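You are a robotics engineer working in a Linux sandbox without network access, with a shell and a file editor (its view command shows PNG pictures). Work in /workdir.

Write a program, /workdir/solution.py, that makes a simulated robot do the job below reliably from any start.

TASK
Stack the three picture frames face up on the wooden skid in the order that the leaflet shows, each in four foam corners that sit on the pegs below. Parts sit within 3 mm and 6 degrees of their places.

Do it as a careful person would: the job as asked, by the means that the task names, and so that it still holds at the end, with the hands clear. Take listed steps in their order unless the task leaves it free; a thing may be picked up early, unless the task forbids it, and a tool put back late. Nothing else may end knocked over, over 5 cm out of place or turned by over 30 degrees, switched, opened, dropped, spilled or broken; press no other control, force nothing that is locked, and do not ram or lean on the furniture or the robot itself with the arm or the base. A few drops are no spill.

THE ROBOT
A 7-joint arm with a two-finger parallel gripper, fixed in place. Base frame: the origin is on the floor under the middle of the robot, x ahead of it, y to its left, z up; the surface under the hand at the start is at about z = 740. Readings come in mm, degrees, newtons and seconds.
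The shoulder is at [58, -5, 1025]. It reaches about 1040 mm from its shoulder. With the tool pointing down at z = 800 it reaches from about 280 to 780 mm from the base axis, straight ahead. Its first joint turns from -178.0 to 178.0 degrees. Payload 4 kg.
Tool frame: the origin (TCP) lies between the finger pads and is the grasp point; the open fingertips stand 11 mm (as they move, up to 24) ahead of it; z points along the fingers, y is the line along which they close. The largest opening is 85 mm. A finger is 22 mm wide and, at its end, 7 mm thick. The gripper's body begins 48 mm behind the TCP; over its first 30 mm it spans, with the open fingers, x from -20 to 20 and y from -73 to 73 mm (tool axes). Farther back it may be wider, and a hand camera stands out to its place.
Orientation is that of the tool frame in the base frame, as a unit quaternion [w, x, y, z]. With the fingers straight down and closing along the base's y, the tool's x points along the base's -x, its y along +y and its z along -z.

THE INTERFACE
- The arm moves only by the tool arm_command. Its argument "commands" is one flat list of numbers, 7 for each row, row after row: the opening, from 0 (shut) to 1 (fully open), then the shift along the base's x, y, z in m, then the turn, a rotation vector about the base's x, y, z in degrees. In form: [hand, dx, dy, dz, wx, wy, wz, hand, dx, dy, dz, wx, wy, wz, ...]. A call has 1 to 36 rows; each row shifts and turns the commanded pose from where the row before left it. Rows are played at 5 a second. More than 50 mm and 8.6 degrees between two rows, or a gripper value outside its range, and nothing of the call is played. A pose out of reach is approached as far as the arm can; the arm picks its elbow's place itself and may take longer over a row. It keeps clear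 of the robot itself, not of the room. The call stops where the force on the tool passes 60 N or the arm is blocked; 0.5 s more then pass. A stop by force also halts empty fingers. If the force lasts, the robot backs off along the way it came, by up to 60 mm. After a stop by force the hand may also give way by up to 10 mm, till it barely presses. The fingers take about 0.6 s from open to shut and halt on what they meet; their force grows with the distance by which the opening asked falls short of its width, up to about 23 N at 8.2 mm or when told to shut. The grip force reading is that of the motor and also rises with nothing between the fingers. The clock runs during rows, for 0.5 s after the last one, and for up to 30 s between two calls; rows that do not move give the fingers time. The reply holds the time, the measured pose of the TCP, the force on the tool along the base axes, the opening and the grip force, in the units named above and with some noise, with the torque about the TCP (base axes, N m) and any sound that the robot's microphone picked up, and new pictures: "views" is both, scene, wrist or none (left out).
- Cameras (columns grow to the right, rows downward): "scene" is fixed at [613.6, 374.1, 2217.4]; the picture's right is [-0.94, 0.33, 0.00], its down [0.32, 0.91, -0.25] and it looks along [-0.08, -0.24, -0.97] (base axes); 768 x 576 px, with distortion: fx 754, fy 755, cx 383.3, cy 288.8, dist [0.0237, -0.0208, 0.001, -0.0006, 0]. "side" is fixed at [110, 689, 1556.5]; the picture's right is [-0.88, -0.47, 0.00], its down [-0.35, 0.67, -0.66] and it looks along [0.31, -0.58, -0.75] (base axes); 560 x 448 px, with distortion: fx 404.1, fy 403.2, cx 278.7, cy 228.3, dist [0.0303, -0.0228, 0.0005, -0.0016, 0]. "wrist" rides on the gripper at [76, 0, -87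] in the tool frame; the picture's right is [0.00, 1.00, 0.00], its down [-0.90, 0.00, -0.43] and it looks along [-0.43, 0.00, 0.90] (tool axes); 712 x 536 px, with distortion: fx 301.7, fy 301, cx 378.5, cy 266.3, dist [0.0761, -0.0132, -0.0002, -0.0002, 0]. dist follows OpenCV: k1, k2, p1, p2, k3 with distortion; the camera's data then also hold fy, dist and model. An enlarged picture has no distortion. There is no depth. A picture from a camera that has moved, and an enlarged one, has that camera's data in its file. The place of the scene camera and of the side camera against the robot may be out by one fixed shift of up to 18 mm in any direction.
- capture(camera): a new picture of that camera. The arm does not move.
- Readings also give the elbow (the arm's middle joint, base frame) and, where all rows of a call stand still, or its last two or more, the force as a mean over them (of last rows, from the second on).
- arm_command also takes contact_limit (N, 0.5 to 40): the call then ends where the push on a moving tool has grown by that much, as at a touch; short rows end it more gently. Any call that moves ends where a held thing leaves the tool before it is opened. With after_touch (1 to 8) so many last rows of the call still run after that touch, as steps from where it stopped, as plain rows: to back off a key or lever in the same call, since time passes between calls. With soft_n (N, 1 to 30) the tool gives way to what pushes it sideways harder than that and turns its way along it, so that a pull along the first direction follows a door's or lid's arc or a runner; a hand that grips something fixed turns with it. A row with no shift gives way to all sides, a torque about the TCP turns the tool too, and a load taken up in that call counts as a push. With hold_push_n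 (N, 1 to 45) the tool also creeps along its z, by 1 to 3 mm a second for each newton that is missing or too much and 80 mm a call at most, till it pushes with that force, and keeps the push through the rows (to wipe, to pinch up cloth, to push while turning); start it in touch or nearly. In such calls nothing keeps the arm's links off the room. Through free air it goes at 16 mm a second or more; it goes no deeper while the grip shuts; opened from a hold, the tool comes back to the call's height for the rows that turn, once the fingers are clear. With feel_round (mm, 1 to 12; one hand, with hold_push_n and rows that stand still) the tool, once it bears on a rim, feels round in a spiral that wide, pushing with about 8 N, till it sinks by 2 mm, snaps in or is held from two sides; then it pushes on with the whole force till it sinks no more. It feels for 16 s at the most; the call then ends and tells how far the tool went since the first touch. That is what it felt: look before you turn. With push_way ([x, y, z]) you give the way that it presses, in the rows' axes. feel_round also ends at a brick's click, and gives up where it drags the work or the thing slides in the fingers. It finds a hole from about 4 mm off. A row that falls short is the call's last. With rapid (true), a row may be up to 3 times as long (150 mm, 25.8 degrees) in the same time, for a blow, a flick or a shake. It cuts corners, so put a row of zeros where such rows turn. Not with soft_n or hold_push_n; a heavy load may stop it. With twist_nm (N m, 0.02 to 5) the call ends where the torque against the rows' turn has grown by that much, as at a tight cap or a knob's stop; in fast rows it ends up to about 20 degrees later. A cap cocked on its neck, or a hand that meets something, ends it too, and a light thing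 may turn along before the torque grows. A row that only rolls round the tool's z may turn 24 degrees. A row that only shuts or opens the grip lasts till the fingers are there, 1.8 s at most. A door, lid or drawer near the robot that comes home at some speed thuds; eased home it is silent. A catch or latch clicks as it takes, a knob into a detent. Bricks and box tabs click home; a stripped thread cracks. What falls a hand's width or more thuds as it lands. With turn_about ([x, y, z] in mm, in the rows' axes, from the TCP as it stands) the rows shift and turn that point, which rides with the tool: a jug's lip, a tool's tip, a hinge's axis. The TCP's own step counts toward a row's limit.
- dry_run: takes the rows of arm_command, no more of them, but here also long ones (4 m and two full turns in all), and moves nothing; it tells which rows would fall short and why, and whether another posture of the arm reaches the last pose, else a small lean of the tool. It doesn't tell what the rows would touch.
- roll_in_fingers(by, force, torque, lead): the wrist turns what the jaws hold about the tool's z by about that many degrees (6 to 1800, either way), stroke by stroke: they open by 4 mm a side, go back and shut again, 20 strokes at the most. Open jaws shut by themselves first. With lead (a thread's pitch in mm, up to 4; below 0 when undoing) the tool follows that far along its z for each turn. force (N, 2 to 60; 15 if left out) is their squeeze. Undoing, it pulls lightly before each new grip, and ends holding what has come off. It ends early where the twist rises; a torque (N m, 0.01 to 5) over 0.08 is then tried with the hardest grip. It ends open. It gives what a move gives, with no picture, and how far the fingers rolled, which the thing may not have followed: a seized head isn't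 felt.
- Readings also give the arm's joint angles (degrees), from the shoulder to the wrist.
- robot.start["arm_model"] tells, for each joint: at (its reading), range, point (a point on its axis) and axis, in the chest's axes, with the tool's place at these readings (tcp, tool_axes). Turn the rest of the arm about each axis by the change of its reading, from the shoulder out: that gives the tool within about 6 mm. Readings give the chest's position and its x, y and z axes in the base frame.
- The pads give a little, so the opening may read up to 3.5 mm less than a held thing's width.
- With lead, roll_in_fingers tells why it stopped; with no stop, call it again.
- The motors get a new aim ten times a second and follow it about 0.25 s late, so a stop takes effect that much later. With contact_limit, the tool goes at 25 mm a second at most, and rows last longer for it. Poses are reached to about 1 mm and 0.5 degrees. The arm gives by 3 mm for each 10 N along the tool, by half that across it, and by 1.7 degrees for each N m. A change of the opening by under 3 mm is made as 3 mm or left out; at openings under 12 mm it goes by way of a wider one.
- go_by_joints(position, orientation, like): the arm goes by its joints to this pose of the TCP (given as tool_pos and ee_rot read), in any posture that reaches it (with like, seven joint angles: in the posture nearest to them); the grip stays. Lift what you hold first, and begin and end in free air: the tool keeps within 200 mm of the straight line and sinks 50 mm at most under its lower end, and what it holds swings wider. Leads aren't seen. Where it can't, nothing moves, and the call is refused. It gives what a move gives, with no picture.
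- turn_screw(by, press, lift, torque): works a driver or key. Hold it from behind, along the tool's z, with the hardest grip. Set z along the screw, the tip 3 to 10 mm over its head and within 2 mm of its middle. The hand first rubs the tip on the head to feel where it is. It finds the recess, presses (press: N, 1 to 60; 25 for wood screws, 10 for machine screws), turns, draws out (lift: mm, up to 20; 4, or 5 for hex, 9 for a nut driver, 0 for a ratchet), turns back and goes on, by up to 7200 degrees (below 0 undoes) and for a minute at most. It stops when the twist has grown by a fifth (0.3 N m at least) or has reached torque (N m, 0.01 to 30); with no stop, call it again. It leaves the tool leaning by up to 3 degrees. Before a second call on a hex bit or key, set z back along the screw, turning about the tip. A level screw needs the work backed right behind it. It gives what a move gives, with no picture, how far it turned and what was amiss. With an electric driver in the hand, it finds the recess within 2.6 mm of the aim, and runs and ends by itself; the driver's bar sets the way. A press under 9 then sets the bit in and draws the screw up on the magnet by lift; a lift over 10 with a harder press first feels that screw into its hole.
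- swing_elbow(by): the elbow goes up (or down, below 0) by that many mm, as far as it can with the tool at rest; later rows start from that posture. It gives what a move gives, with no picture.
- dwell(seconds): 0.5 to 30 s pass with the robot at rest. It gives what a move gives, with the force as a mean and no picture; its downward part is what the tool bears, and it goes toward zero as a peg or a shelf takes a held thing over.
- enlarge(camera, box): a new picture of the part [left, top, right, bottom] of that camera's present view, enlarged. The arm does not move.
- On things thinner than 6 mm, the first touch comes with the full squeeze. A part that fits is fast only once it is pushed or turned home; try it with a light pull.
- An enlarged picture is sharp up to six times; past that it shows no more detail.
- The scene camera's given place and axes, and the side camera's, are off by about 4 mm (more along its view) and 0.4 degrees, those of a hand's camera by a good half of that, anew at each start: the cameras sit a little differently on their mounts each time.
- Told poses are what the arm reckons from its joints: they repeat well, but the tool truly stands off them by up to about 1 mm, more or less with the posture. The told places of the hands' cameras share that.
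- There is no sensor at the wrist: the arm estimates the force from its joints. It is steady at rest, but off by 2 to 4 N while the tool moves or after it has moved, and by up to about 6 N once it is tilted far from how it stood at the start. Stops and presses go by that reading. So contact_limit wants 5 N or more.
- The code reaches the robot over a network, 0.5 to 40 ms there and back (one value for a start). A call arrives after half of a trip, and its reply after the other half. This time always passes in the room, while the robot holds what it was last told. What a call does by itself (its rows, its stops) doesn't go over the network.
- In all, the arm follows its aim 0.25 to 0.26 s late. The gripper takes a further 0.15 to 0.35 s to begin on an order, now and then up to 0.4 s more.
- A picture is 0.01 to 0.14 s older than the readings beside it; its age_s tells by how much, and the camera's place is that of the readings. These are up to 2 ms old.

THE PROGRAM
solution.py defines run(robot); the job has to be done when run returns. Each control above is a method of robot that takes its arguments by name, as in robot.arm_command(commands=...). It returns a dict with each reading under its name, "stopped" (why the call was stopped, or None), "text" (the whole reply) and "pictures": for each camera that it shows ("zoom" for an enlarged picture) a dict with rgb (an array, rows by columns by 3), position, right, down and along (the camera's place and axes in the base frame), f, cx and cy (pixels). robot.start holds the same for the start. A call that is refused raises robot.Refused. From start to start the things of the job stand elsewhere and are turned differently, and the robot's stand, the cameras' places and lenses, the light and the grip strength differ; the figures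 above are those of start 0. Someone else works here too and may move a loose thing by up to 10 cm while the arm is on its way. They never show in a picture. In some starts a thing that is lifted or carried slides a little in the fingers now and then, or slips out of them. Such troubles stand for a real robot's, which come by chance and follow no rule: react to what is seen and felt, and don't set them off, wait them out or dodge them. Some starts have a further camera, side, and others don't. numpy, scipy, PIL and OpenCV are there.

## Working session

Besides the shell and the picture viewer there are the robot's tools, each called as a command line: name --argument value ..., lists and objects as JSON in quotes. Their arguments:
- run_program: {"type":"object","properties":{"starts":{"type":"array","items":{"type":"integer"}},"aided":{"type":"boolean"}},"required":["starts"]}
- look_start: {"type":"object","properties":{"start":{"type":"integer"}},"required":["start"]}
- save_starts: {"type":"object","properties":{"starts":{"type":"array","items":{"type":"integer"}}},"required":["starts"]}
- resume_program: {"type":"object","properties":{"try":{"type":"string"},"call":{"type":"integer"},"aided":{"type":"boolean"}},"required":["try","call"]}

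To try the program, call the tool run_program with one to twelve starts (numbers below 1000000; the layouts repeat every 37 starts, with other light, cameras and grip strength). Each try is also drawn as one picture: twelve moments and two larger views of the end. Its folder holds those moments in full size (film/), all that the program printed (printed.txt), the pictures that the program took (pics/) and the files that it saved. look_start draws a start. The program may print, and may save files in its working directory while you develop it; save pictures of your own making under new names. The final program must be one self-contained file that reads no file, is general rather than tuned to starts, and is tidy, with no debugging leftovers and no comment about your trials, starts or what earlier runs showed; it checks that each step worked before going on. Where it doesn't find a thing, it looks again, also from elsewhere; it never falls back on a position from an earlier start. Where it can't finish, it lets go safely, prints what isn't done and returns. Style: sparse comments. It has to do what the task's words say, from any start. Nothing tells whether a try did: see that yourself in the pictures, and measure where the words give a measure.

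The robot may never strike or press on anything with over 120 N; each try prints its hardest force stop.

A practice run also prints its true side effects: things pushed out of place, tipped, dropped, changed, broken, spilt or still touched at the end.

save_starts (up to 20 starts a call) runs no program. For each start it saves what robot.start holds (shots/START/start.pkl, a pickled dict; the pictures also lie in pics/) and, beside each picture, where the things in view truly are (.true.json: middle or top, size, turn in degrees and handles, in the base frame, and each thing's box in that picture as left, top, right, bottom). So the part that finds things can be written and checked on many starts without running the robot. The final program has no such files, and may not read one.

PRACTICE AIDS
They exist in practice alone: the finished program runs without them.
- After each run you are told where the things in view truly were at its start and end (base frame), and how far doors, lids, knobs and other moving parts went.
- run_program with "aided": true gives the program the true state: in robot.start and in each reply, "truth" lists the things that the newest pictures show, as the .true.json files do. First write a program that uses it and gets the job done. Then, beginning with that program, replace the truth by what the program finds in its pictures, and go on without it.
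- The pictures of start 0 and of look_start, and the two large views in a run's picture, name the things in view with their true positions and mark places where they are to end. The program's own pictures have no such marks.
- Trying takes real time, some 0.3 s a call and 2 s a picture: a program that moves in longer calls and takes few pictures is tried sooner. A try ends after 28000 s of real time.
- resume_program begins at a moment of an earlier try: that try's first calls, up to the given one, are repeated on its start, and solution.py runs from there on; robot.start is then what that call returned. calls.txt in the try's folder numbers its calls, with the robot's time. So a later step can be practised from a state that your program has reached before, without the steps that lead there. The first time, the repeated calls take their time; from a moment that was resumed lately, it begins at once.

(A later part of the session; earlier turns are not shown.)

```bash
cd /workdir && ls && wc -l src/*.py && cat build.sh && cat src/h_job.py
```

```text
bak
build.sh
col.py
data
dev.py
e1.py
e2.py
ed.py
exp_grip.py
exp_head.py
exp_ik.py
hooks.py
inj_drop.py
ins.py
leaf.py
lg.sh
measure.py
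measure2.py
mont.py
p1.py
p2.py
pick.py
pics
pm.py
runs
shots
solution.py
src
start0
swing.py
t1.py
t10.py
t11.py
t12.py
t13.py
t14.py
t15.py
t16.py
t17.py
t18.py
t19.py
t2.py
t20.py
t21.py
t22.py
t23.py
t24.py
t25.py
t26.py
t27.py
t28.py
t29.py
t3.py
t30.py
t31.py
t32.py
t33.py
t4.py
t5.py
t6.py
t7.py
t8.py
t9.py
tab.py
unused.py
v
why.py
  171 src/a_geom.py
  147 src/b_parts.py
  142 src/c_view.py
  253 src/d_find.py
  146 src/e_reach.py
  108 src/f_arm.py
  450 src/g_bench.py
  373 src/h_job.py
 1790 total
#!/bin/bash
cd /workdir
cat src/*.py > solution.py
[ "$1" = final ] || cat hooks.py >> solution.py
python3 -c "import ast;ast.parse(open('solution.py').read())" && wc -l solution.py
# ---------------------------------------------------------------- the job

LIFT, HOVER = 60.0, 54.0
JUST_OVER = {CORNER: 12.0, FRAME: 28.0}
AIMS = [(0, 0), (0, 0), (-1, 0), (1, 0), (0, 1), (0, -1)]
TOUCH = 6.0
STEEPEST = 58.0
PATIENCE = 10

Plan = collections.namedtuple("Plan", "grasp tool slot helps")


def hover_over(seat, in_hand, shape):
    """The tool pose from which one picture shows both the held part and its seat."""
    tool = seat @ inverse(in_hand)
    return shifted(tool, HOVER * UP - (45 if shape is CORNER else 25) * unit(tool[:3, 0] * [1, 1, 0]))


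def next_rest(shape, in_hand, width):
    """The best side on which the hand can set down a part that it holds like this."""
    for down, turns in RESTS[shape]:
        tool = resting(shape, down, np.zeros(3)) @ inverse(in_hand)
        if lean_of(tool) <= STEEPEST and apply(tool, hand_shape(round(width)).points)[:, 2].min() > 0:
            return down, turns, lean_of(tool)
    return None, 3, 0


def are_alike(A, B):
    step = difference(A, B)
    return norm(step[:3]) < 12 and norm(step[3:]) < 25


class Job(Lookout):
    def options(self, thing, slots):
        """Grasps within reach, the best first. One without a slot serves to put the part down in a better way."""
        found = []
        turns = nearest_rest(*thing.posed)[1]
        for grasp in GRASPS[thing.shape]:
            tool = thing.T @ grasp.tool
            if lean_of(tool) > STEEPEST or joints_for(tool) is None:
                continue
            cost = (sum(map(strain, [*way_out(tool)[::2], shifted(tool, LIFT * UP)]))
                    + grasp.cost + lean_of(tool) / 6 + norm(difference(self.arm.tool, tool)[3:]) / 120
                    + 8 * sum(are_alike(tool, tried) for tried in thing.tried_grips))
            in_hand = inverse(grasp.tool)
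            if lean_of(grasp.tool) <= 21:
                for slot in slots:
                    seat = self.stack.T @ slot
                    total = cost + strain(seat @ grasp.tool) + strain(hover_over(seat, in_hand, thing.shape))
                    found.append((total, Plan(grasp, tool, slot, True)))
            _, after, lean = next_rest(thing.shape, in_hand, grasp.width)
            helps = after < max(turns, 1)
            found.append((cost + 60 - 40 * helps + 20 * after + (lean / 20) ** 2, Plan(grasp, tool, None, helps)))
        return [plan for cost, plan in sorted(found, key=lambda item: item[0]) if cost < np.inf]

    def can_seat(self, part, grasp, in_hand, seat):
        wide, shut = hand_shape(round(grasp.opening)).points, hand_shape(round(grasp.width)).points
        others = self.obstacles(part)
        return (self.room(seat @ inverse(in_hand), wide, others) > 1.5
                and self.room(hover_over(seat, in_hand, part.shape), shut, others) > 8)

    def is_clear(self, thing, plan):
        grasp, tool, slot, _ = plan
        wide, shut = hand_shape(round(grasp.opening)).points, hand_shape(round(grasp.width)).points
        others = self.obstacles(thing)
        return (apply(tool, shut)[:, 2].min() > thing.bounds[:, 2].min() + 1.5
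                and all(self.room(stop, wide, [thing.posed, *others]) > 2.5 for stop in way_out(tool))
                and self.room(shifted(tool, LIFT * UP), shut, others) > 2.5
                and (slot is None or self.can_seat(thing, grasp, inverse(grasp.tool), self.stack.T @ slot)))

    def plan(self, thing, slots):
        points = apply(thing.T, thing.shape.points)
        if any(clearance(points + up * UP, self.obstacles(thing, self.leaflet)) < -5 for up in (15, 30, 45)):
            return None
        return next((plan for plan in self.options(thing, slots) if self.is_clear(thing, plan)), None)

    def choose(self, name, slots):
        """The next part to pick up, its plan and the slots it is wanted for. Strays on the stack come first."""
        strays = sorted(filter(self.is_on_stack, self.loose), key=lambda thing: -thing.centre[2])
        for thing in strays:
            wanted = slots if len(strays) == 1 and thing.name == name else []
            if plan := self.plan(thing, wanted):
                return thing, plan, wanted
        if strays and self.placed:
            self.loosen(self.placed[-1:])
            return self.choose(name, [])
        things = strays or sorted(self.named(name), key=lambda thing: (thing.doubt, len(thing.tried_grips),
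                                                                       norm(thing.centre - self.stack.centre)))
        for thing in things:
            if plan := self.plan(thing, slots):
                return thing, plan, slots
        for thing in things:
            thing.doubt = max(thing.doubt, 1)
        raise DeadEnd(f"no {title(name)} can be taken")

    def fetch(self, name, slots):
        """Picks up a part; returns the slot that it is held for, if any."""
        thing, plan, slots = self.choose(name, slots)
        for _ in range(4):
            aim = plan.tool
            try:
                self.arm.set_opening(plan.grasp.opening)
                self.travel(way_out(aim)[-1])
                self.scan()
                if thing in self.loose:
                    self.locate(thing)
                if thing.doubt or thing not in self.loose:
                    raise Trouble(f"the {title(thing.name)} is not where it was")
                plan = self.plan(thing, slots)
            finally:
                thing.tried_grips.append(aim)
            if not plan:
                break
            step = difference(self.arm.tool, way_out(plan.tool)[-1])
            if norm(step[:3]) < 30 and norm(step[3:]) < 20:
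                self.take(thing, plan.grasp, plan.tool)
                return plan.slot
        raise Trouble(f"the {title(thing.name)} cannot be taken as it lies")

    def take(self, thing, grasp, tool):
        self.arm.asked = grasp.opening
        self.move(way_out(tool)[-1:])
        self.move(way_out(tool)[1::-1], pace=5, contact_limit=TOUCH)
        if norm(difference(self.arm.tool, tool)[:3]) < 5:
            self.arm.set_opening(grasp.width + 4)
            self.arm.set_opening(grasp.grip)
            if self.arm.is_gripping() and abs(self.arm.opening - grasp.width) < 3.5:
                over = self.stack.bounds[:, 2].max() + 20 - thing.bounds[:, 2].min() if self.is_on_stack(thing) else 0
                self.loose.remove(thing)
                self.held, self.grasp, self.in_hand = thing, grasp, inverse(grasp.tool)
                thing.tried_grips = []
                self.move([shifted(self.arm.tool, max(LIFT, over) * UP)], pace=20)
                return
            self.arm.set_opening(grasp.opening)
        thing.doubt = 1
        self.move(way_out(self.arm.tool)[1:], pace=15)
        raise Trouble(f"the grip on the {title(thing.name)} failed")

    def held_bounds(self):
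        return apply(self.arm.tool @ self.in_hand, self.held.shape.vertices)

    def held_view(self):
        return self.arm.zoom(padded(self.held_bounds(), 8))

    def find_seat(self, slot):
        """Measures the held part and what it is to sit on; returns its pose when seated."""
        shape = self.held.shape
        wide = self.arm.look()
        close = wide if shape is FRAME else self.arm.zoom(
            padded(np.vstack([self.held_bounds(), apply(self.stack.T @ slot, shape.vertices)]), 8))
        if self.measure_held(close) is None:
            raise Trouble(f"the {title(self.held.name)} cannot be made out in the hand")
        before = self.stack.T
        if not self.measure_stack(wide) or gap_between(SKID, before, self.stack.T) > 8:
            return None
        if shape is FRAME:
            corners = [self.fit_placed(wide, part) for part in self.placed[-4:]]
            if any(fit.share > 0.2 and fit.support < 0.25 for fit in corners):
                raise Trouble("a corner for the frame is out of its place")
            return self.stack.T @ slot
        below, place = (SKID, pose()) if slot[2, 3] == 0 else (CORNER, shifted(slot, -CORNER_HEIGHT * UP))
        fit = refine(close, below, self.stack.T @ place, (2, 1), (1.5, 1.5, 0.7, 0.2, 0.2, 1), self.screens())
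        if fit.share > 0.1 and fit.support < 0.4:
            raise Trouble("the corner's seat does not look as it should")
        return fit.T @ inverse(place) @ slot

    def insert(self, slot):
        """Seats the held part; returns the tool pose from which it was lined up, and the seat."""
        for _ in range(8):
            if not self.can_seat(self.held, self.grasp, self.in_hand, self.stack.T @ slot):
                break
            hover = hover_over(self.stack.T @ slot, self.in_hand, self.held.shape)
            self.travel(hover)
            seat = self.find_seat(slot)
            if seat is None:
                self.find_stack()
            elif (gap_between(self.held.shape, hover, hover_over(seat, self.in_hand, self.held.shape)) < 15
                  and self.can_seat(self.held, self.grasp, self.in_hand, seat)):
                seat = self.line_up(seat, slot)
                if seat is not None and self.press_home(seat):
                    return hover, seat
                self.move([shifted(self.arm.tool, UP * (hover - self.arm.tool)[2, 3])], pace=20)
        raise Trouble(f"the {title(self.held.name)} does not go into its place")

    def line_up(self, seat, slot):
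        """Lowers the held part to just over its seat and measures again; returns the seat unless the part slid."""
        shape, goal = self.held.shape, seat @ inverse(self.in_hand)
        self.move([shifted(goal, HOVER * UP)], pace=20)
        if self.move([shifted(goal, JUST_OVER[shape] * UP)], pace=5, contact_limit=TOUCH):
            return None
        view = self.held_view()
        slid = self.measure_held(view)
        if slid is None or slid > 3.5:
            return None
        if shape is FRAME:
            # A frame has play in its corners, so it is centred on the skid itself.
            fit = refine(view, SKID, levelled(self.stack.T), (3, 1.5), (8, 8, 0.5, 0.2, 0.2, 4),
                         self.screens(self.stack) + self.stacked())
            shift = (fit.T @ slot - seat)[:3, 3] * [1, 1, 0]
            if fit.support > 0.5 and norm(shift) < 2:
                return shifted(seat, shift)
        return seat

    def press_home(self, seat):
        """Whether the held part went all the way down. Presses that fail are followed by ones a little aside."""
        shape = self.held.shape
        aside = rot("z", heading(self.arm.tool[:, 0]))[:, :2] @ AIMS[self.presses % len(AIMS)]
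        goal = shifted(seat, aside) @ inverse(self.in_hand)
        self.presses += 1
        self.arm.settle(shifted(goal, JUST_OVER[shape] * UP))
        self.check_hold()
        self.move([shifted(self.arm.tool, -UP * ((self.arm.tool - goal)[2, 3] + 2))], pace=3, contact_limit=TOUCH)
        if (self.arm.tool - goal)[2, 3] > 2.5:
            return False
        self.measure_held(self.held_view())
        return sits_at(shape, self.arm.tool @ self.in_hand, seat)

    def let_go(self):
        part, self.held = self.held, None
        part.T = self.arm.tool @ self.in_hand
        self.loose.append(part)
        self.arm.set_opening(self.grasp.opening)
        self.move([backed(self.arm.tool, 30), shifted(backed(self.arm.tool, 30), (HOVER - 30) * UP)], pace=15)
        return part

    def put(self, slot):
        hover, seat = self.insert(slot)
        part = self.let_go()
        self.move([hover])
        view = self.arm.zoom(padded(apply(seat, part.shape.vertices), 10))
        fit = max((refine(view, part.shape, seat, reaches, (3,) * 6, self.screens(part))
                   for reaches in ((2, 1), (5, 2.5, 1))), key=lambda fit: fit.support)
        if fit.support < 0.5 or not sits_at(part.shape, fit.T, seat):
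            part.T, part.doubt = fit.T, 1
            raise Trouble(f"the {title(part.name)} does not sit in its place")
        self.add_to_stack(part, slot)
        self.presses = 0

    def free_places(self, radius):
        """Spots with room for a part of that radius among the places where things stood, the handiest first."""
        grid = level_grid(self.stack.centre, 24, 25.0).reshape(-1, 3) + UP * (TABLE + BOARD / 2)
        grid = grid[self.off_ground(grid) < -0.65 * radius]
        obstacles = self.obstacles()
        spare = np.array([clearance(spot[None], obstacles, radius + 60) for spot in grid]) - radius
        cost = norm(grid - self.arm.tool[:3, 3]) + 2 * np.abs(norm((grid - SHOULDER)[:, :2]) - 540) - 6 * spare
        return grid[spare > -25][np.argsort(cost[spare > -25])]

    def can_rest(self, T):
        """Whether the held part can be left at this pose, and be taken from there to some purpose."""
        shape, wide = self.held.shape, hand_shape(round(self.grasp.opening)).points
        if (clearance(apply(T, shape.points), self.obstacles()) < 15
                or any(self.room(stop, wide, self.obstacles()) < 10 for stop in way_out(T @ inverse(self.in_hand)))):
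            return False
        plan = self.plan(Thing(shape, T, self.held.name), [])
        return plan is not None and plan.helps

    def resting_place(self):
        shape = self.held.shape
        down = next_rest(shape, self.in_hand, self.grasp.width)[0] or -(self.arm.tool @ self.in_hand)[2, :3]
        for spot in self.free_places(shape.radius)[:120:2]:
            tools = [T @ inverse(self.in_hand)
                     for T in turned(resting(shape, down, spot), range(0, 360, 20), shape.middle)]
            costs = [sum(map(strain, [*way_out(tool)[::2], shifted(tool, LIFT * UP)]))
                     + norm(difference(self.arm.tool, tool)[3:]) / 200 for tool in tools]
            for index in np.argsort(costs):
                if costs[index] < 3.5 and self.can_rest(tools[index] @ self.in_hand):
                    return tools[index]
        raise Trouble("there is no free place on the table")

    def set_down(self):
        """Puts the held part on a free spot."""
        for _ in range(4):
            tool = self.resting_place()
            self.travel(shifted(tool, LIFT * UP))
            self.scan()
            slid = self.measure_held(self.held_view()) or 0
            if slid < 4 and clearance(apply(tool, self.load_points()), self.obstacles()) > 8:
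                self.move([shifted(tool, -8 * UP)], pace=5, contact_limit=TOUCH)
                if (self.arm.tool - tool)[2, 3] < 15:
                    self.let_go()
                    return
                self.rise(LIFT)
        raise Trouble(f"the {title(self.held.name)} cannot be put down")

    def take_stock(self):
        """After a setback: finds what is missing and checks the stack."""
        place = self.arm.tool[:3, 3]
        self.rise(60)
        self.arm.set_opening(WIDE_OPEN)
        self.look_around(place)
        if not self.check_stack():
            self.look_around(self.stack.centre)
        self.loose = [thing for thing in self.loose if not thing.doubt or thing.name in self.missing()]

    def prepare(self):
        """Finds all things; returns the steps, each a part's name and the slots that suit it."""
        here = bearing(self.arm.tool[:3, 3])
        self.arm.follow([shifted(self.arm.tool, UP * max(0, 1070 - self.arm.tool[2, 3]))])
        self.arm.go_by_joints(self.arm.viewpoint(at_bearing(here, 480, TABLE), at_bearing(here, 480, 1150), here + 90))
        self.survey()
        if not self.stack:
            raise Trouble("the skid was not found")
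        self.ground = np.vstack([thing.bounds[:, :2] for thing in (*self.loose, self.stack) if not thing.doubt])
        steps = []
        for level, colour in enumerate(self.read_leaflet()):
            steps += [("corner", [slot]) for slot in corner_slots(level)]
            steps.append((colour, turned(frame_slot(level), (0, 180))))
        for _ in range(3):
            if self.calibrate():
                break
            self.find_stack()
        return steps

    def next_step(self, steps):
        """The first step that is not done; a loose part that is seen to sit in its slot counts as placed."""
        for name, slots in steps:
            if any(np.allclose(part.T[:3, 3], slots[0][:3, 3]) for part in self.placed):
                continue
            seated = [(thing, slot) for thing, slot in itertools.product(self.named(name), slots)
                      if not thing.doubt and sits_at(*thing.posed, self.stack.T @ slot)]
            if not seated:
                return name, slots
            self.add_to_stack(*seated[0])
        return None

    def work(self, steps):
        shaken, furthest, setbacks = False, 0, 0
        for _ in range(6 * len(steps)):
            try:
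                if self.held:
                    self.set_down()
                if shaken:
                    self.take_stock()
                    shaken = False
                if step := self.next_step(steps):
                    slot = self.fetch(*step)
                    if slot is not None:
                        self.put(slot)
                elif self.check_stack():
                    return
                else:
                    raise Trouble("a part has left its place")
            except Trouble as trouble:
                print(f"Setback: {trouble}.")
                shaken, setbacks = True, setbacks + (3 if isinstance(trouble, DeadEnd) else 1)
            if len(self.placed) > furthest:
                furthest, setbacks = len(self.placed), 0
            if setbacks > PATIENCE:
                break
        raise Trouble("there were too many setbacks")

    def stand_down(self):
        """Lets go safely and takes the hand away."""
        if self.held:
            with contextlib.suppress(Trouble):
                self.set_down()
        with contextlib.suppress(Trouble):
            if self.held:
                self.move([shifted(self.arm.tool, UP * (TABLE - self.held_bounds()[:, 2].min()))],
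                          pace=5, contact_limit=TOUCH)
                self.let_go()
            self.rise(80)


def run(robot):
    job = Job(Arm(robot))
    try:
        job.work(job.prepare())
        print("Done: the three frames are stacked.")
    except (Trouble, ArithmeticError, LookupError, ValueError) as trouble:
        job.stand_down()
        left = collections.Counter(PARTS) - collections.Counter(part.name for part in job.placed)
        print(f"Not done: {trouble}. Not in place:", ", ".join(f"{n} x {title(name)}" for name, n in left.items()))
```

```bash
cd /workdir && cat src/g_bench.py
```

```text
# ---------------------------------------------------------------- the table and what is on it

class Thing:
    """While there is doubt about a thing, it counts as missing, but the hand still keeps clear of it."""

    def __init__(self, shape, T, name, doubt=0, seen_from=None):
        self.shape, self.T, self.name, self.doubt, self.seen_from = shape, T, name, doubt, seen_from
        self.tried_grips = []

    @property
    def centre(self):
        return apply(self.T, self.shape.middle)

    @property
    def bounds(self):
        return apply(self.T, self.shape.vertices)

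    @property
    def posed(self):
        return self.shape, self.T


def bearing(point):
    return heading(point[:2] - SHOULDER[:2])


def at_bearing(azimuth, radius, height):
    return SHOULDER * [1, 1, 0] + rot("z", azimuth) @ [radius, 0, height]


def within_reach(point):
    return 170 < norm((point - SHOULDER)[:2]) < 1000


def padded(points, by):
    return (points[:, None] + box((-by, by), (-by, by), [0])).reshape(-1, 3)


def eyes_over(point, height, offsets):
    """Camera places over a point, shifted outward and to the left as seen from the robot."""
    return [[*point[:2], height] + rot("z", bearing(point)) @ [*offset, 0] for offset in offsets]


def in_line(eye, point, heights):
    """Where the line of sight to a point reaches these heights."""
    return eye + np.outer(np.subtract(heights, eye[2]), (point - eye) / (point - eye)[2])


def agree(shape, A, B):
    return np.abs(shape.distance(apply(inverse(A) @ B, shape.points))).max() < 9


def gap_between(shape, A, B):
    return norm(apply(A, shape.vertices) - apply(B, shape.vertices)).max()


def sits_at(shape, T, seat):
    return norm((T - seat)[:2, 3]) < 2.5 and gap_between(shape, T, seat) < 4.5


class Bench:
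    """Knows where the things are and moves the hand among them."""

    def __init__(self, arm):
        self.arm = arm
        self.loose, self.placed, self.ground = [], [], []
        self.stack = self.leaflet = None
        self.held = self.in_hand = self.grasp = None
        self.searches = self.presses = 0

    def obstacles(self, *without):
        things = [thing for thing in (*self.loose, self.stack, self.leaflet) if thing and thing not in without]
        return [thing.posed for thing in things] + [(COLUMN, pose(p=SHOULDER))]

    def doubtful(self):
        return [thing for thing in self.loose if thing.doubt]

    def screens(self, *without):
        """What may hide a thing from the camera."""
        held = [(self.held.shape, self.arm.tool @ self.in_hand)] if self.held else []
        return self.obstacles(*without, *self.doubtful()) + held

    def named(self, name):
        return [thing for thing in self.loose if thing.name == name]

    def missing(self):
        things = (*self.loose, *self.placed, self.stack, self.held)
        known = [thing.name for thing in things if thing and not thing.doubt]
        return collections.Counter(["skid", *PARTS]) - collections.Counter(known)

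    def set_placed(self, parts):
        """The parts' poses are in the skid's frame. Pictures of the stack are matched with its top parts."""
        self.placed = parts
        self.stack.shape = Shape()
        self.stack.shape.add_shape(SKID, pose(), True)
        for part in parts:
            self.stack.shape.add_shape(*part.posed, part.T[2, 3] >= parts[-1].T[2, 3] - CORNER_HEIGHT)

    def stacked(self, *without):
        return [(part.shape, self.stack.T @ part.T) for part in self.placed if part not in without]

    def add_to_stack(self, part, slot):
        self.loose.remove(part)
        self.set_placed([*self.placed, Thing(part.shape, slot, part.name)])

    def loosen(self, parts):
        """These placed parts and all that are above them count as loose again."""
        lowest = min(part.T[2, 3] for part in parts)
        freed = [part for part in self.placed if part in parts or part.T[2, 3] > lowest]
        self.loose += [Thing(part.shape, self.stack.T @ part.T, part.name, part.doubt) for part in freed]
        self.set_placed([part for part in self.placed if part not in freed])

    def off_ground(self, points):
        """How far points lie outside the area over which the things stood at first."""
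        hull = ConvexHull(self.ground).equations
        return (points[..., :2] @ hull[:, :2].T + hull[:, 2]).max(axis=-1)

    def is_on_stack(self, thing):
        x, y, z = apply(inverse(self.stack.T) @ thing.T, thing.shape.points).T
        return bool(np.any((np.abs(x) < 98) & (np.abs(y) < 78) & (z > 0)))

    def room(self, tool, points, obstacles):
        if joints_for(tool) is None:
            return -np.inf
        return min(clearance(apply(tool, points), obstacles), clearance(forearm_points(tool), obstacles) - 50)

    def load_points(self):
        points = hand_shape(round(self.arm.opening)).points
        return np.vstack([points, apply(self.in_hand, self.held.shape.points[::3])]) if self.held else points

    def route(self, goal):
        points, obstacles = self.load_points(), self.obstacles()
        ends = [(tool, clearance(apply(tool, points), obstacles) - 1.5) for tool in (self.arm.tool, goal)]
        lowest = min(TABLE + 55, *(apply(tool, points)[:, 2].min() - 3 for tool, _ in ends))

        def is_safe(tool):
            margin = min(15, *(room + 0.1 * max(0, norm((tool - end)[:2, 3]) - 30) for end, room in ends))
            return apply(tool, points)[:, 2].min() >= lowest and self.room(tool, points, obstacles) >= margin

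        for path in routes(self.arm.tool, goal):
            if all(joints_for(tool) is not None for tool in path[1:]) and all(map(is_safe, path[1:])):
                return path
        raise NoWay("there is no clear way")

    def move(self, path, **options):
        stopped = self.arm.follow(path, **options)
        self.check_hold()
        return stopped

    def check_hold(self):
        if self.held and not self.arm.is_gripping():
            part, self.held = self.held, None
            raise Trouble(f"the {title(part.name)} slipped out of the fingers")

    def rise(self, by):
        self.move([from_polar(raised(to_polar(self.arm.tool), self.arm.tool[2, 3] + by))])

    def travel(self, goal):
        for _ in range(3):
            if self.move(self.route(goal)):
                raise Trouble("the arm was stopped on its way")
            self.mind_elbow(not self.arm.is_at(goal))
            if self.arm.is_at(goal):
                return
        raise NoWay("the arm did not arrive")

    def mind_elbow(self, stuck):
        """Brings an elbow that has drifted aside back up; the hand dips meanwhile."""
        drift = abs(self.arm.joints[2])
        if stuck or drift > 22:
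            dip = min(8 + 0.012 * drift ** 2, 65)
            spare = min(self.room(self.arm.tool, self.load_points(), self.obstacles()),
                        apply(self.arm.tool, self.load_points())[:, 2].min() - TABLE - BOARD)
            if spare < dip and (stuck or drift > 45):
                self.rise(dip)
            elif spare < dip:
                return
            self.arm.go_by_joints(self.arm.tool)
            self.check_hold()

    def look_from(self, target, eyes, rolls=(90, -90, 45, -45, 0, 130, -130)):
        """Goes to the first viewpoint that can be reached."""
        for eye, roll in itertools.product(eyes, rolls):
            tool = self.arm.viewpoint(target, eye, bearing(eye) + roll)
            if self.room(tool, self.load_points(), self.obstacles()) > 15:
                with contextlib.suppress(NoWay):
                    self.travel(tool)
                    return True
        return False


class Lookout(Bench):
    """Finds and measures the things with the hand's camera."""

    def is_gone(self, view, thing):
        others = self.screens(thing, *self.loose) if thing is self.stack else self.screens(thing)
        return (unit(view.eye - thing.centre)[2] > 0.55
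                and view.sees(padded(thing.centre[None], 0.5 * thing.shape.radius), others).all()
                and search(view, thing.shape, [thing.T], 10, 2.0, 1)[0][0] < 0.22)

    def scan(self, thorough=False):
        """Brings the list of things up to date from where the camera is."""
        view = self.arm.look()
        self.loose = [thing for thing in self.loose if not self.is_gone(view, thing)]
        span = min(view.eye[2] - TABLE, 420)
        if not self.stack:
            self.find_skid(view, span)
        elif self.is_gone(view, self.stack):
            self.measure_stack(view)
        for thing in self.doubtful():
            if view.sees(padded(thing.centre[None], 0.4 * thing.shape.radius), self.screens(self.stack)).all():
                self.locate(thing)
        self.find_frames(view, span)
        spots = [spot for spot in pale_spots(view, view.eye, 1.3 * span, TABLE + 23)
                 if self.is_unexplained(view, spot) and not self.find_corner(view, spot)]
        if thorough:
            self.find_tumbled(view, spots)

    def admit(self, view, fit, doubt):
        """Lists a part if its colour and its place agree; it takes over from doubtful ones there."""
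        shape = fit.shape
        name = name_by_colour(view, shape, fit.T, self.screens())
        if not name or fit.share < 0.25 or apply(fit.T, shape.vertices)[:, 2].min() < TABLE - 12:
            return False
        former = [thing for thing in self.named(name)
                  if shape is FRAME or thing.doubt and collides(shape, fit.T, [thing.posed])]
        if not (shape is CORNER or former or name in self.missing()) or collides(shape, fit.T, self.screens(*former)):
            return False
        if any(agree(shape, thing.T, fit.T) and not np.array_equal(thing.seen_from, self.arm.tool) for thing in former):
            doubt = 0
        self.loose = [thing for thing in self.loose if thing not in former]
        self.loose.append(Thing(shape, fit.T, name, doubt, self.arm.tool))
        return True

    def wide_search(self, view, shape, height, span, least):
        guesses = turned(pose(p=[*view.eye[:2], height]), range(0, 180, 3))
        for score, T in search(view, shape, guesses, span, 3.0, 4):
            if score > least and within_reach(T[:3, 3]):
                yield refine(view, shape, T, (8, 4, 2), (10, 10, 3, 2, 2, 5))

    def find_skid(self, view, span):
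        for rough in self.wide_search(view, SKID, TABLE + SKID_HEIGHT, span, 0.5):
            close = self.arm.zoom(padded(apply(rough.T, SKID.vertices), 10))
            fit = refine(close, SKID, rough.T, (8, 4, 2, 1.5), (10, 10, 4, 1, 1, 5))
            if fit.support > 0.55 and fit.share > 0.6:
                self.stack = Thing(SKID, fit.T, "skid")
                return

    def measure_stack(self, view):
        """Finds the stack at or near its last place; returns whether it did."""
        shape, options = self.stack.shape, dict(slack=(8, 8, 1, 0.2, 0.2, 4), others=self.screens(self.stack))
        fit = refine(view, shape, levelled(self.stack.T), (5, 2.5, 1.5), **options)
        if fit.support < 0.55:
            found = search(view, shape, turned(levelled(self.stack.T), range(-90, 90, 3)), 130, 3.0, 4)
            fit = max([fit] + [refine(view, shape, T, (8, 4, 2, 1.5), **options) for _, T in found],
                      key=lambda fit: fit.share * (fit.support - 0.25))
        if fit.support < 0.37 or fit.share < 0.08:
            return False
        self.stack.T = fit.T
        return True

    def find_frames(self, view, span):
        for fit in self.wide_search(view, FRAME, TABLE + BOARD, span, 0.62):
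            if fit.support > 0.35 and all(thing.doubt or norm((fit.T - thing.T)[:2, 3]) > 15 for thing in self.loose):
                self.admit(view, fit, 0)

    def is_unexplained(self, view, spot):
        backdrops = [thing.posed for thing in (self.stack, self.leaflet) if thing]
        return (within_reach(spot) and view.sees(spot[None], self.screens())[0]
                and view.sees(in_line(view.eye, spot, [TABLE + BOARD]), backdrops)[0]
                and all(thing.doubt or norm((thing.centre - spot)[:2]) > 32 for thing in self.named("corner"))
                and foam_share(view, padded(spot[None], 5)) > 0.4)

    def find_corner(self, view, spot):
        guesses = turned(pose(p=[*spot[:2], TABLE + BOARD / 2]), range(0, 360, 10))
        score, T = search(view, CORNER, guesses, 26, 2.0, 1)[0]
        if score < 0.36:
            return False
        close = self.arm.zoom(padded(apply(T, CORNER.vertices), 15))
        fit = fits_near(close, CORNER, turned(T, range(0, 360, 10)), 10, 1.5, self.screens())[0]
        return fit.support > 0.6 and self.admit(close, fit, int(fit.support < 0.67 or fit.share < 0.45))

    def find_tumbled(self, view, spots):
        """Searches for missing parts that lie any way up, on the stack or on the table."""
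        table = np.array([TABLE + BOARD / 2])
        if self.stack and view.sees(padded(self.stack.centre[None], 50)).any():
            levels = np.arange(self.stack.T[2, 3], self.stack.bounds[:, 2].max(), CORNER_HEIGHT)
            parts = self.stacked() + [thing.posed for thing in self.named("corner") if not thing.doubt]
            for patch in foam_patches(view, self.stack.T, parts)[:2]:
                self.inspect(CORNER, patch, levels, 22, least=0.5)
            self.inspect(FRAME, self.stack.centre, levels, 110)
        for spot in [spot for spot in spots if not len(self.ground) or self.off_ground(spot) < 90][:3]:
            self.inspect(CORNER, spot, table, 26)
        self.inspect(FRAME, view.eye + view.camera[:3, 2], table, 150)

    def inspect(self, shape, point, levels, span, least=0.58):
        """Looks closely for a missing part on one of the levels, where the line of sight to a point meets it."""
        if set(self.missing()) & set(["corner"] if shape is CORNER else COLOURS):
            middles = in_line((self.arm.tool @ self.arm.mount)[:3, 3], point, levels + 20)
            view = self.arm.zoom(padded(middles, span + shape.radius))
            for fit in tumbled_fits(view, shape, middles - 20 * UP, span, self.screens()):
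                if is_convincing(fit, least) and self.admit(view, fit, 1):
                    return

    def locate(self, thing):
        """Measures a loose part anew. Doubt ends when two views agree, and a part that stays in doubt is struck off."""
        view = self.arm.zoom(padded(thing.bounds, 15))
        shape, others = thing.shape, self.screens(thing)
        turns = range(0, 360, 10) if shape is CORNER else range(-15, 16, 3)
        fit = fits_near(view, shape, turned(thing.T, turns, shape.middle), 16, 2.0, others)[0]
        if thing.doubt or fit.support < 0.62:
            place = np.array([*thing.centre[:2], thing.bounds[:, 2].min()])
            fit = max(fit, tumbled_fits(view, shape, [place], 16, others)[0], key=merit)
        found = is_convincing(fit, 0.55) and name_by_colour(view, shape, fit.T, others) == thing.name
        thing.doubt = 0 if found and (not thing.doubt or agree(shape, thing.T, fit.T)) else thing.doubt + 1
        if found:
            thing.T, thing.seen_from = fit.T, self.arm.tool
        if thing.doubt > 3:
            self.loose.remove(thing)

    def survey(self):
        """Sweeps over the table, again and from other places, till nothing is missing."""
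        for sweep, (radius, height, rolls) in enumerate(((480, 1150, (90, 60)), (600, 1150, (-90, -60)),
                                                         (380, 1150, (60, 90)), (680, 1130, (0, 30)))):
            bearings = list(np.arange(-120, 121, 24) + 8 * sweep)
            while self.missing():
                here = bearing(self.arm.tool[:3, 3])
                things = [thing for thing in (*self.loose, self.stack) if thing and not thing.doubt]
                known = [bearing(point) for point in [*self.ground, *(thing.centre for thing in things)]] or [here]
                beyond = 30 + 6 * sweep
                ahead = [a for a in bearings if min(known) - beyond <= a <= max(known) + beyond]
                if not ahead:
                    break
                azimuth = min(ahead, key=lambda a: abs(a - here) + abs(a - np.median(known)) / 2)
                bearings.remove(azimuth)
                eye = at_bearing(azimuth, radius, height)
                if self.look_from(at_bearing(azimuth, radius + 40 * sweep, TABLE), [eye], rolls):
                    self.scan(thorough=sweep > 0)

    def look_around(self, place):
        """Searches for what is missing or in doubt, first round a place and the stack and then everywhere."""
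        offsets = [(0, 0), (-110, 0), (0, 130), (90, 0), (0, -130)]
        for turn in range(6):
            if not self.missing():
                return
            spots = [*(thing.centre for thing in self.doubtful()[::-1]), np.r_[place[:2], TABLE], self.stack.centre]
            spot = spots[turn % len(spots)]
            eyes = eyes_over(spot, 1110, [offsets[self.searches % len(offsets)], (-160, 0), (-260, 0)])
            rolls = (-1) ** self.searches * np.array([90, 45, -90, -45, 0])
            self.searches += 1
            if self.look_from(spot, eyes, rolls):
                self.scan(thorough=True)
        self.survey()

    def stack_views(self):
        """Goes from one viewpoint over the stack to the next and measures the stack, even if it has been moved."""
        for offset in ((0, 0), (-40, 90), (-40, -90), (-90, 0)):
            centre = self.stack.centre
            eyes = eyes_over(centre, centre[2] + 330, [offset])
            if self.look_from(centre, eyes) and self.measure_stack(self.arm.look()):
                yield

    def find_stack(self):
        for _ in self.stack_views():
            return
        raise DeadEnd("the skid cannot be found")

    def fit_placed(self, view, part):
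        return refine(view, part.shape, self.stack.T @ part.T, (4, 2, 1.5), (3, 3, 1.5, 2, 2, 4),
                      self.screens(self.stack) + self.stacked(part))

    def check_stack(self):
        """Whether the placed parts are still in their places; it takes several views to rule one out."""
        suspects, against = self.placed, collections.Counter()
        for _ in self.stack_views():
            view = self.arm.zoom(padded(self.stack.bounds, 10))
            for part in suspects:
                seat = self.stack.T @ part.T
                fit = self.fit_placed(view, part)
                if fit.share > 0.3:
                    against[part] += 1 if fit.support < 0.4 or gap_between(part.shape, fit.T, seat) > 4.5 else -9
            suspects = [part for part in suspects if against[part] > 0]
            if not suspects:
                return True
        if not against:
            raise DeadEnd("the skid cannot be found")
        astray = [part for part in suspects if against[part] > 1]
        for part in astray:
            part.doubt = 1
        if astray:
            self.loosen(astray)
        return not astray

    def calibrate(self):
        """Finds how the camera really sits on the hand, and corrects what it has measured so far."""
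        views, tools = [], []
        centre = self.stack.T[:3, 3]
        for roll in (90, 0, -90):
            if self.look_from(centre, eyes_over(centre, centre[2] + 330, ((0, 0), (-60, 0), (-120, 0))), [roll]):
                views.append(self.arm.zoom(padded(self.stack.bounds, 15)))
                tools.append(self.arm.tool)
        if len(views) > 1:
            mount, skid, support = fit_mount(views, tools, self.arm.mount, self.stack.T)
            if support > 0.55:
                for thing in (*self.loose, self.leaflet):
                    thing.T = thing.seen_from @ mount @ inverse(thing.seen_from @ self.arm.mount) @ thing.T
                self.arm.mount, self.stack.T = mount, skid
                return True
        return False

    def read_leaflet(self):
        """The frames' colours from the bottom up."""
        behind = bearing(self.stack.T[:3, 3])
        for turn, height in itertools.product((0, 20, -20, 45, -45), (1210, 1270)):
            azimuth = behind + turn
            target = self.leaflet.centre if self.leaflet else at_bearing(azimuth, 760, TABLE + 130)
            if not self.look_from(target, [at_bearing(azimuth, radius, height) for radius in (370, 420)]):
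                continue
            view = self.arm.look()
            facing = pose(rot("z", azimuth), at_bearing(azimuth, 700, TABLE))
            guesses = turned(facing, sorted(np.arange(-50, 51, 2.5), key=abs))
            T = search(view, LEAFLET, guesses, 240, 6.0, 1)[0][1]
            fit = refine(view, LEAFLET, T, (16, 8, 4, 2), (20, 20, 3, 0.5, 1, 5), axes=T[:3, :3])
            if fit.support < 0.6 or fit.share < 0.6:
                continue
            self.leaflet = Thing(LEAFLET, fit.T, "leaflet", seen_from=self.arm.tool)
            patches = [step_patch(fit.T, *step) for step in LEAFLET_STEPS]
            close = self.arm.zoom(np.vstack(patches))
            order = [ink_colour(close, patch) for patch in patches]
            if set(order) == set(COLOURS):
                return order
        raise Trouble("the leaflet could not be read")

    def measure_held(self, view):
        """Updates the held part's pose in the hand; returns how far it had slid, or None if it is unclear."""
        shape, tool = self.held.shape, self.arm.tool
        before = tool @ self.in_hand
        options = dict(slack=(6, 2, 6, 4, 8, 4), axes=tool[:3, :3], soft=self.grasp.soft)
        fit = refine(view, shape, before, (4, 2, 1), **options)
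        if fit.support < 0.62:
            grip = pose(p=(0, 0, finger_reach(self.grasp.width) - 11))
            slides = [tool @ grip @ pose(rot("y", angle), (x, 0, z)) @ inverse(grip) @ self.in_hand
                      for angle in (0, -12, 12, -25, 25) for x in (0, -7, 7) for z in (0, 7)]
            fit = max((refine(view, shape, T, (5, 3, 1), **options) for T in slides), key=lambda fit: fit.support)
        if fit.support < 0.45:
            return None
        self.in_hand = inverse(tool) @ fit.T
        return gap_between(shape, fit.T, before)
```

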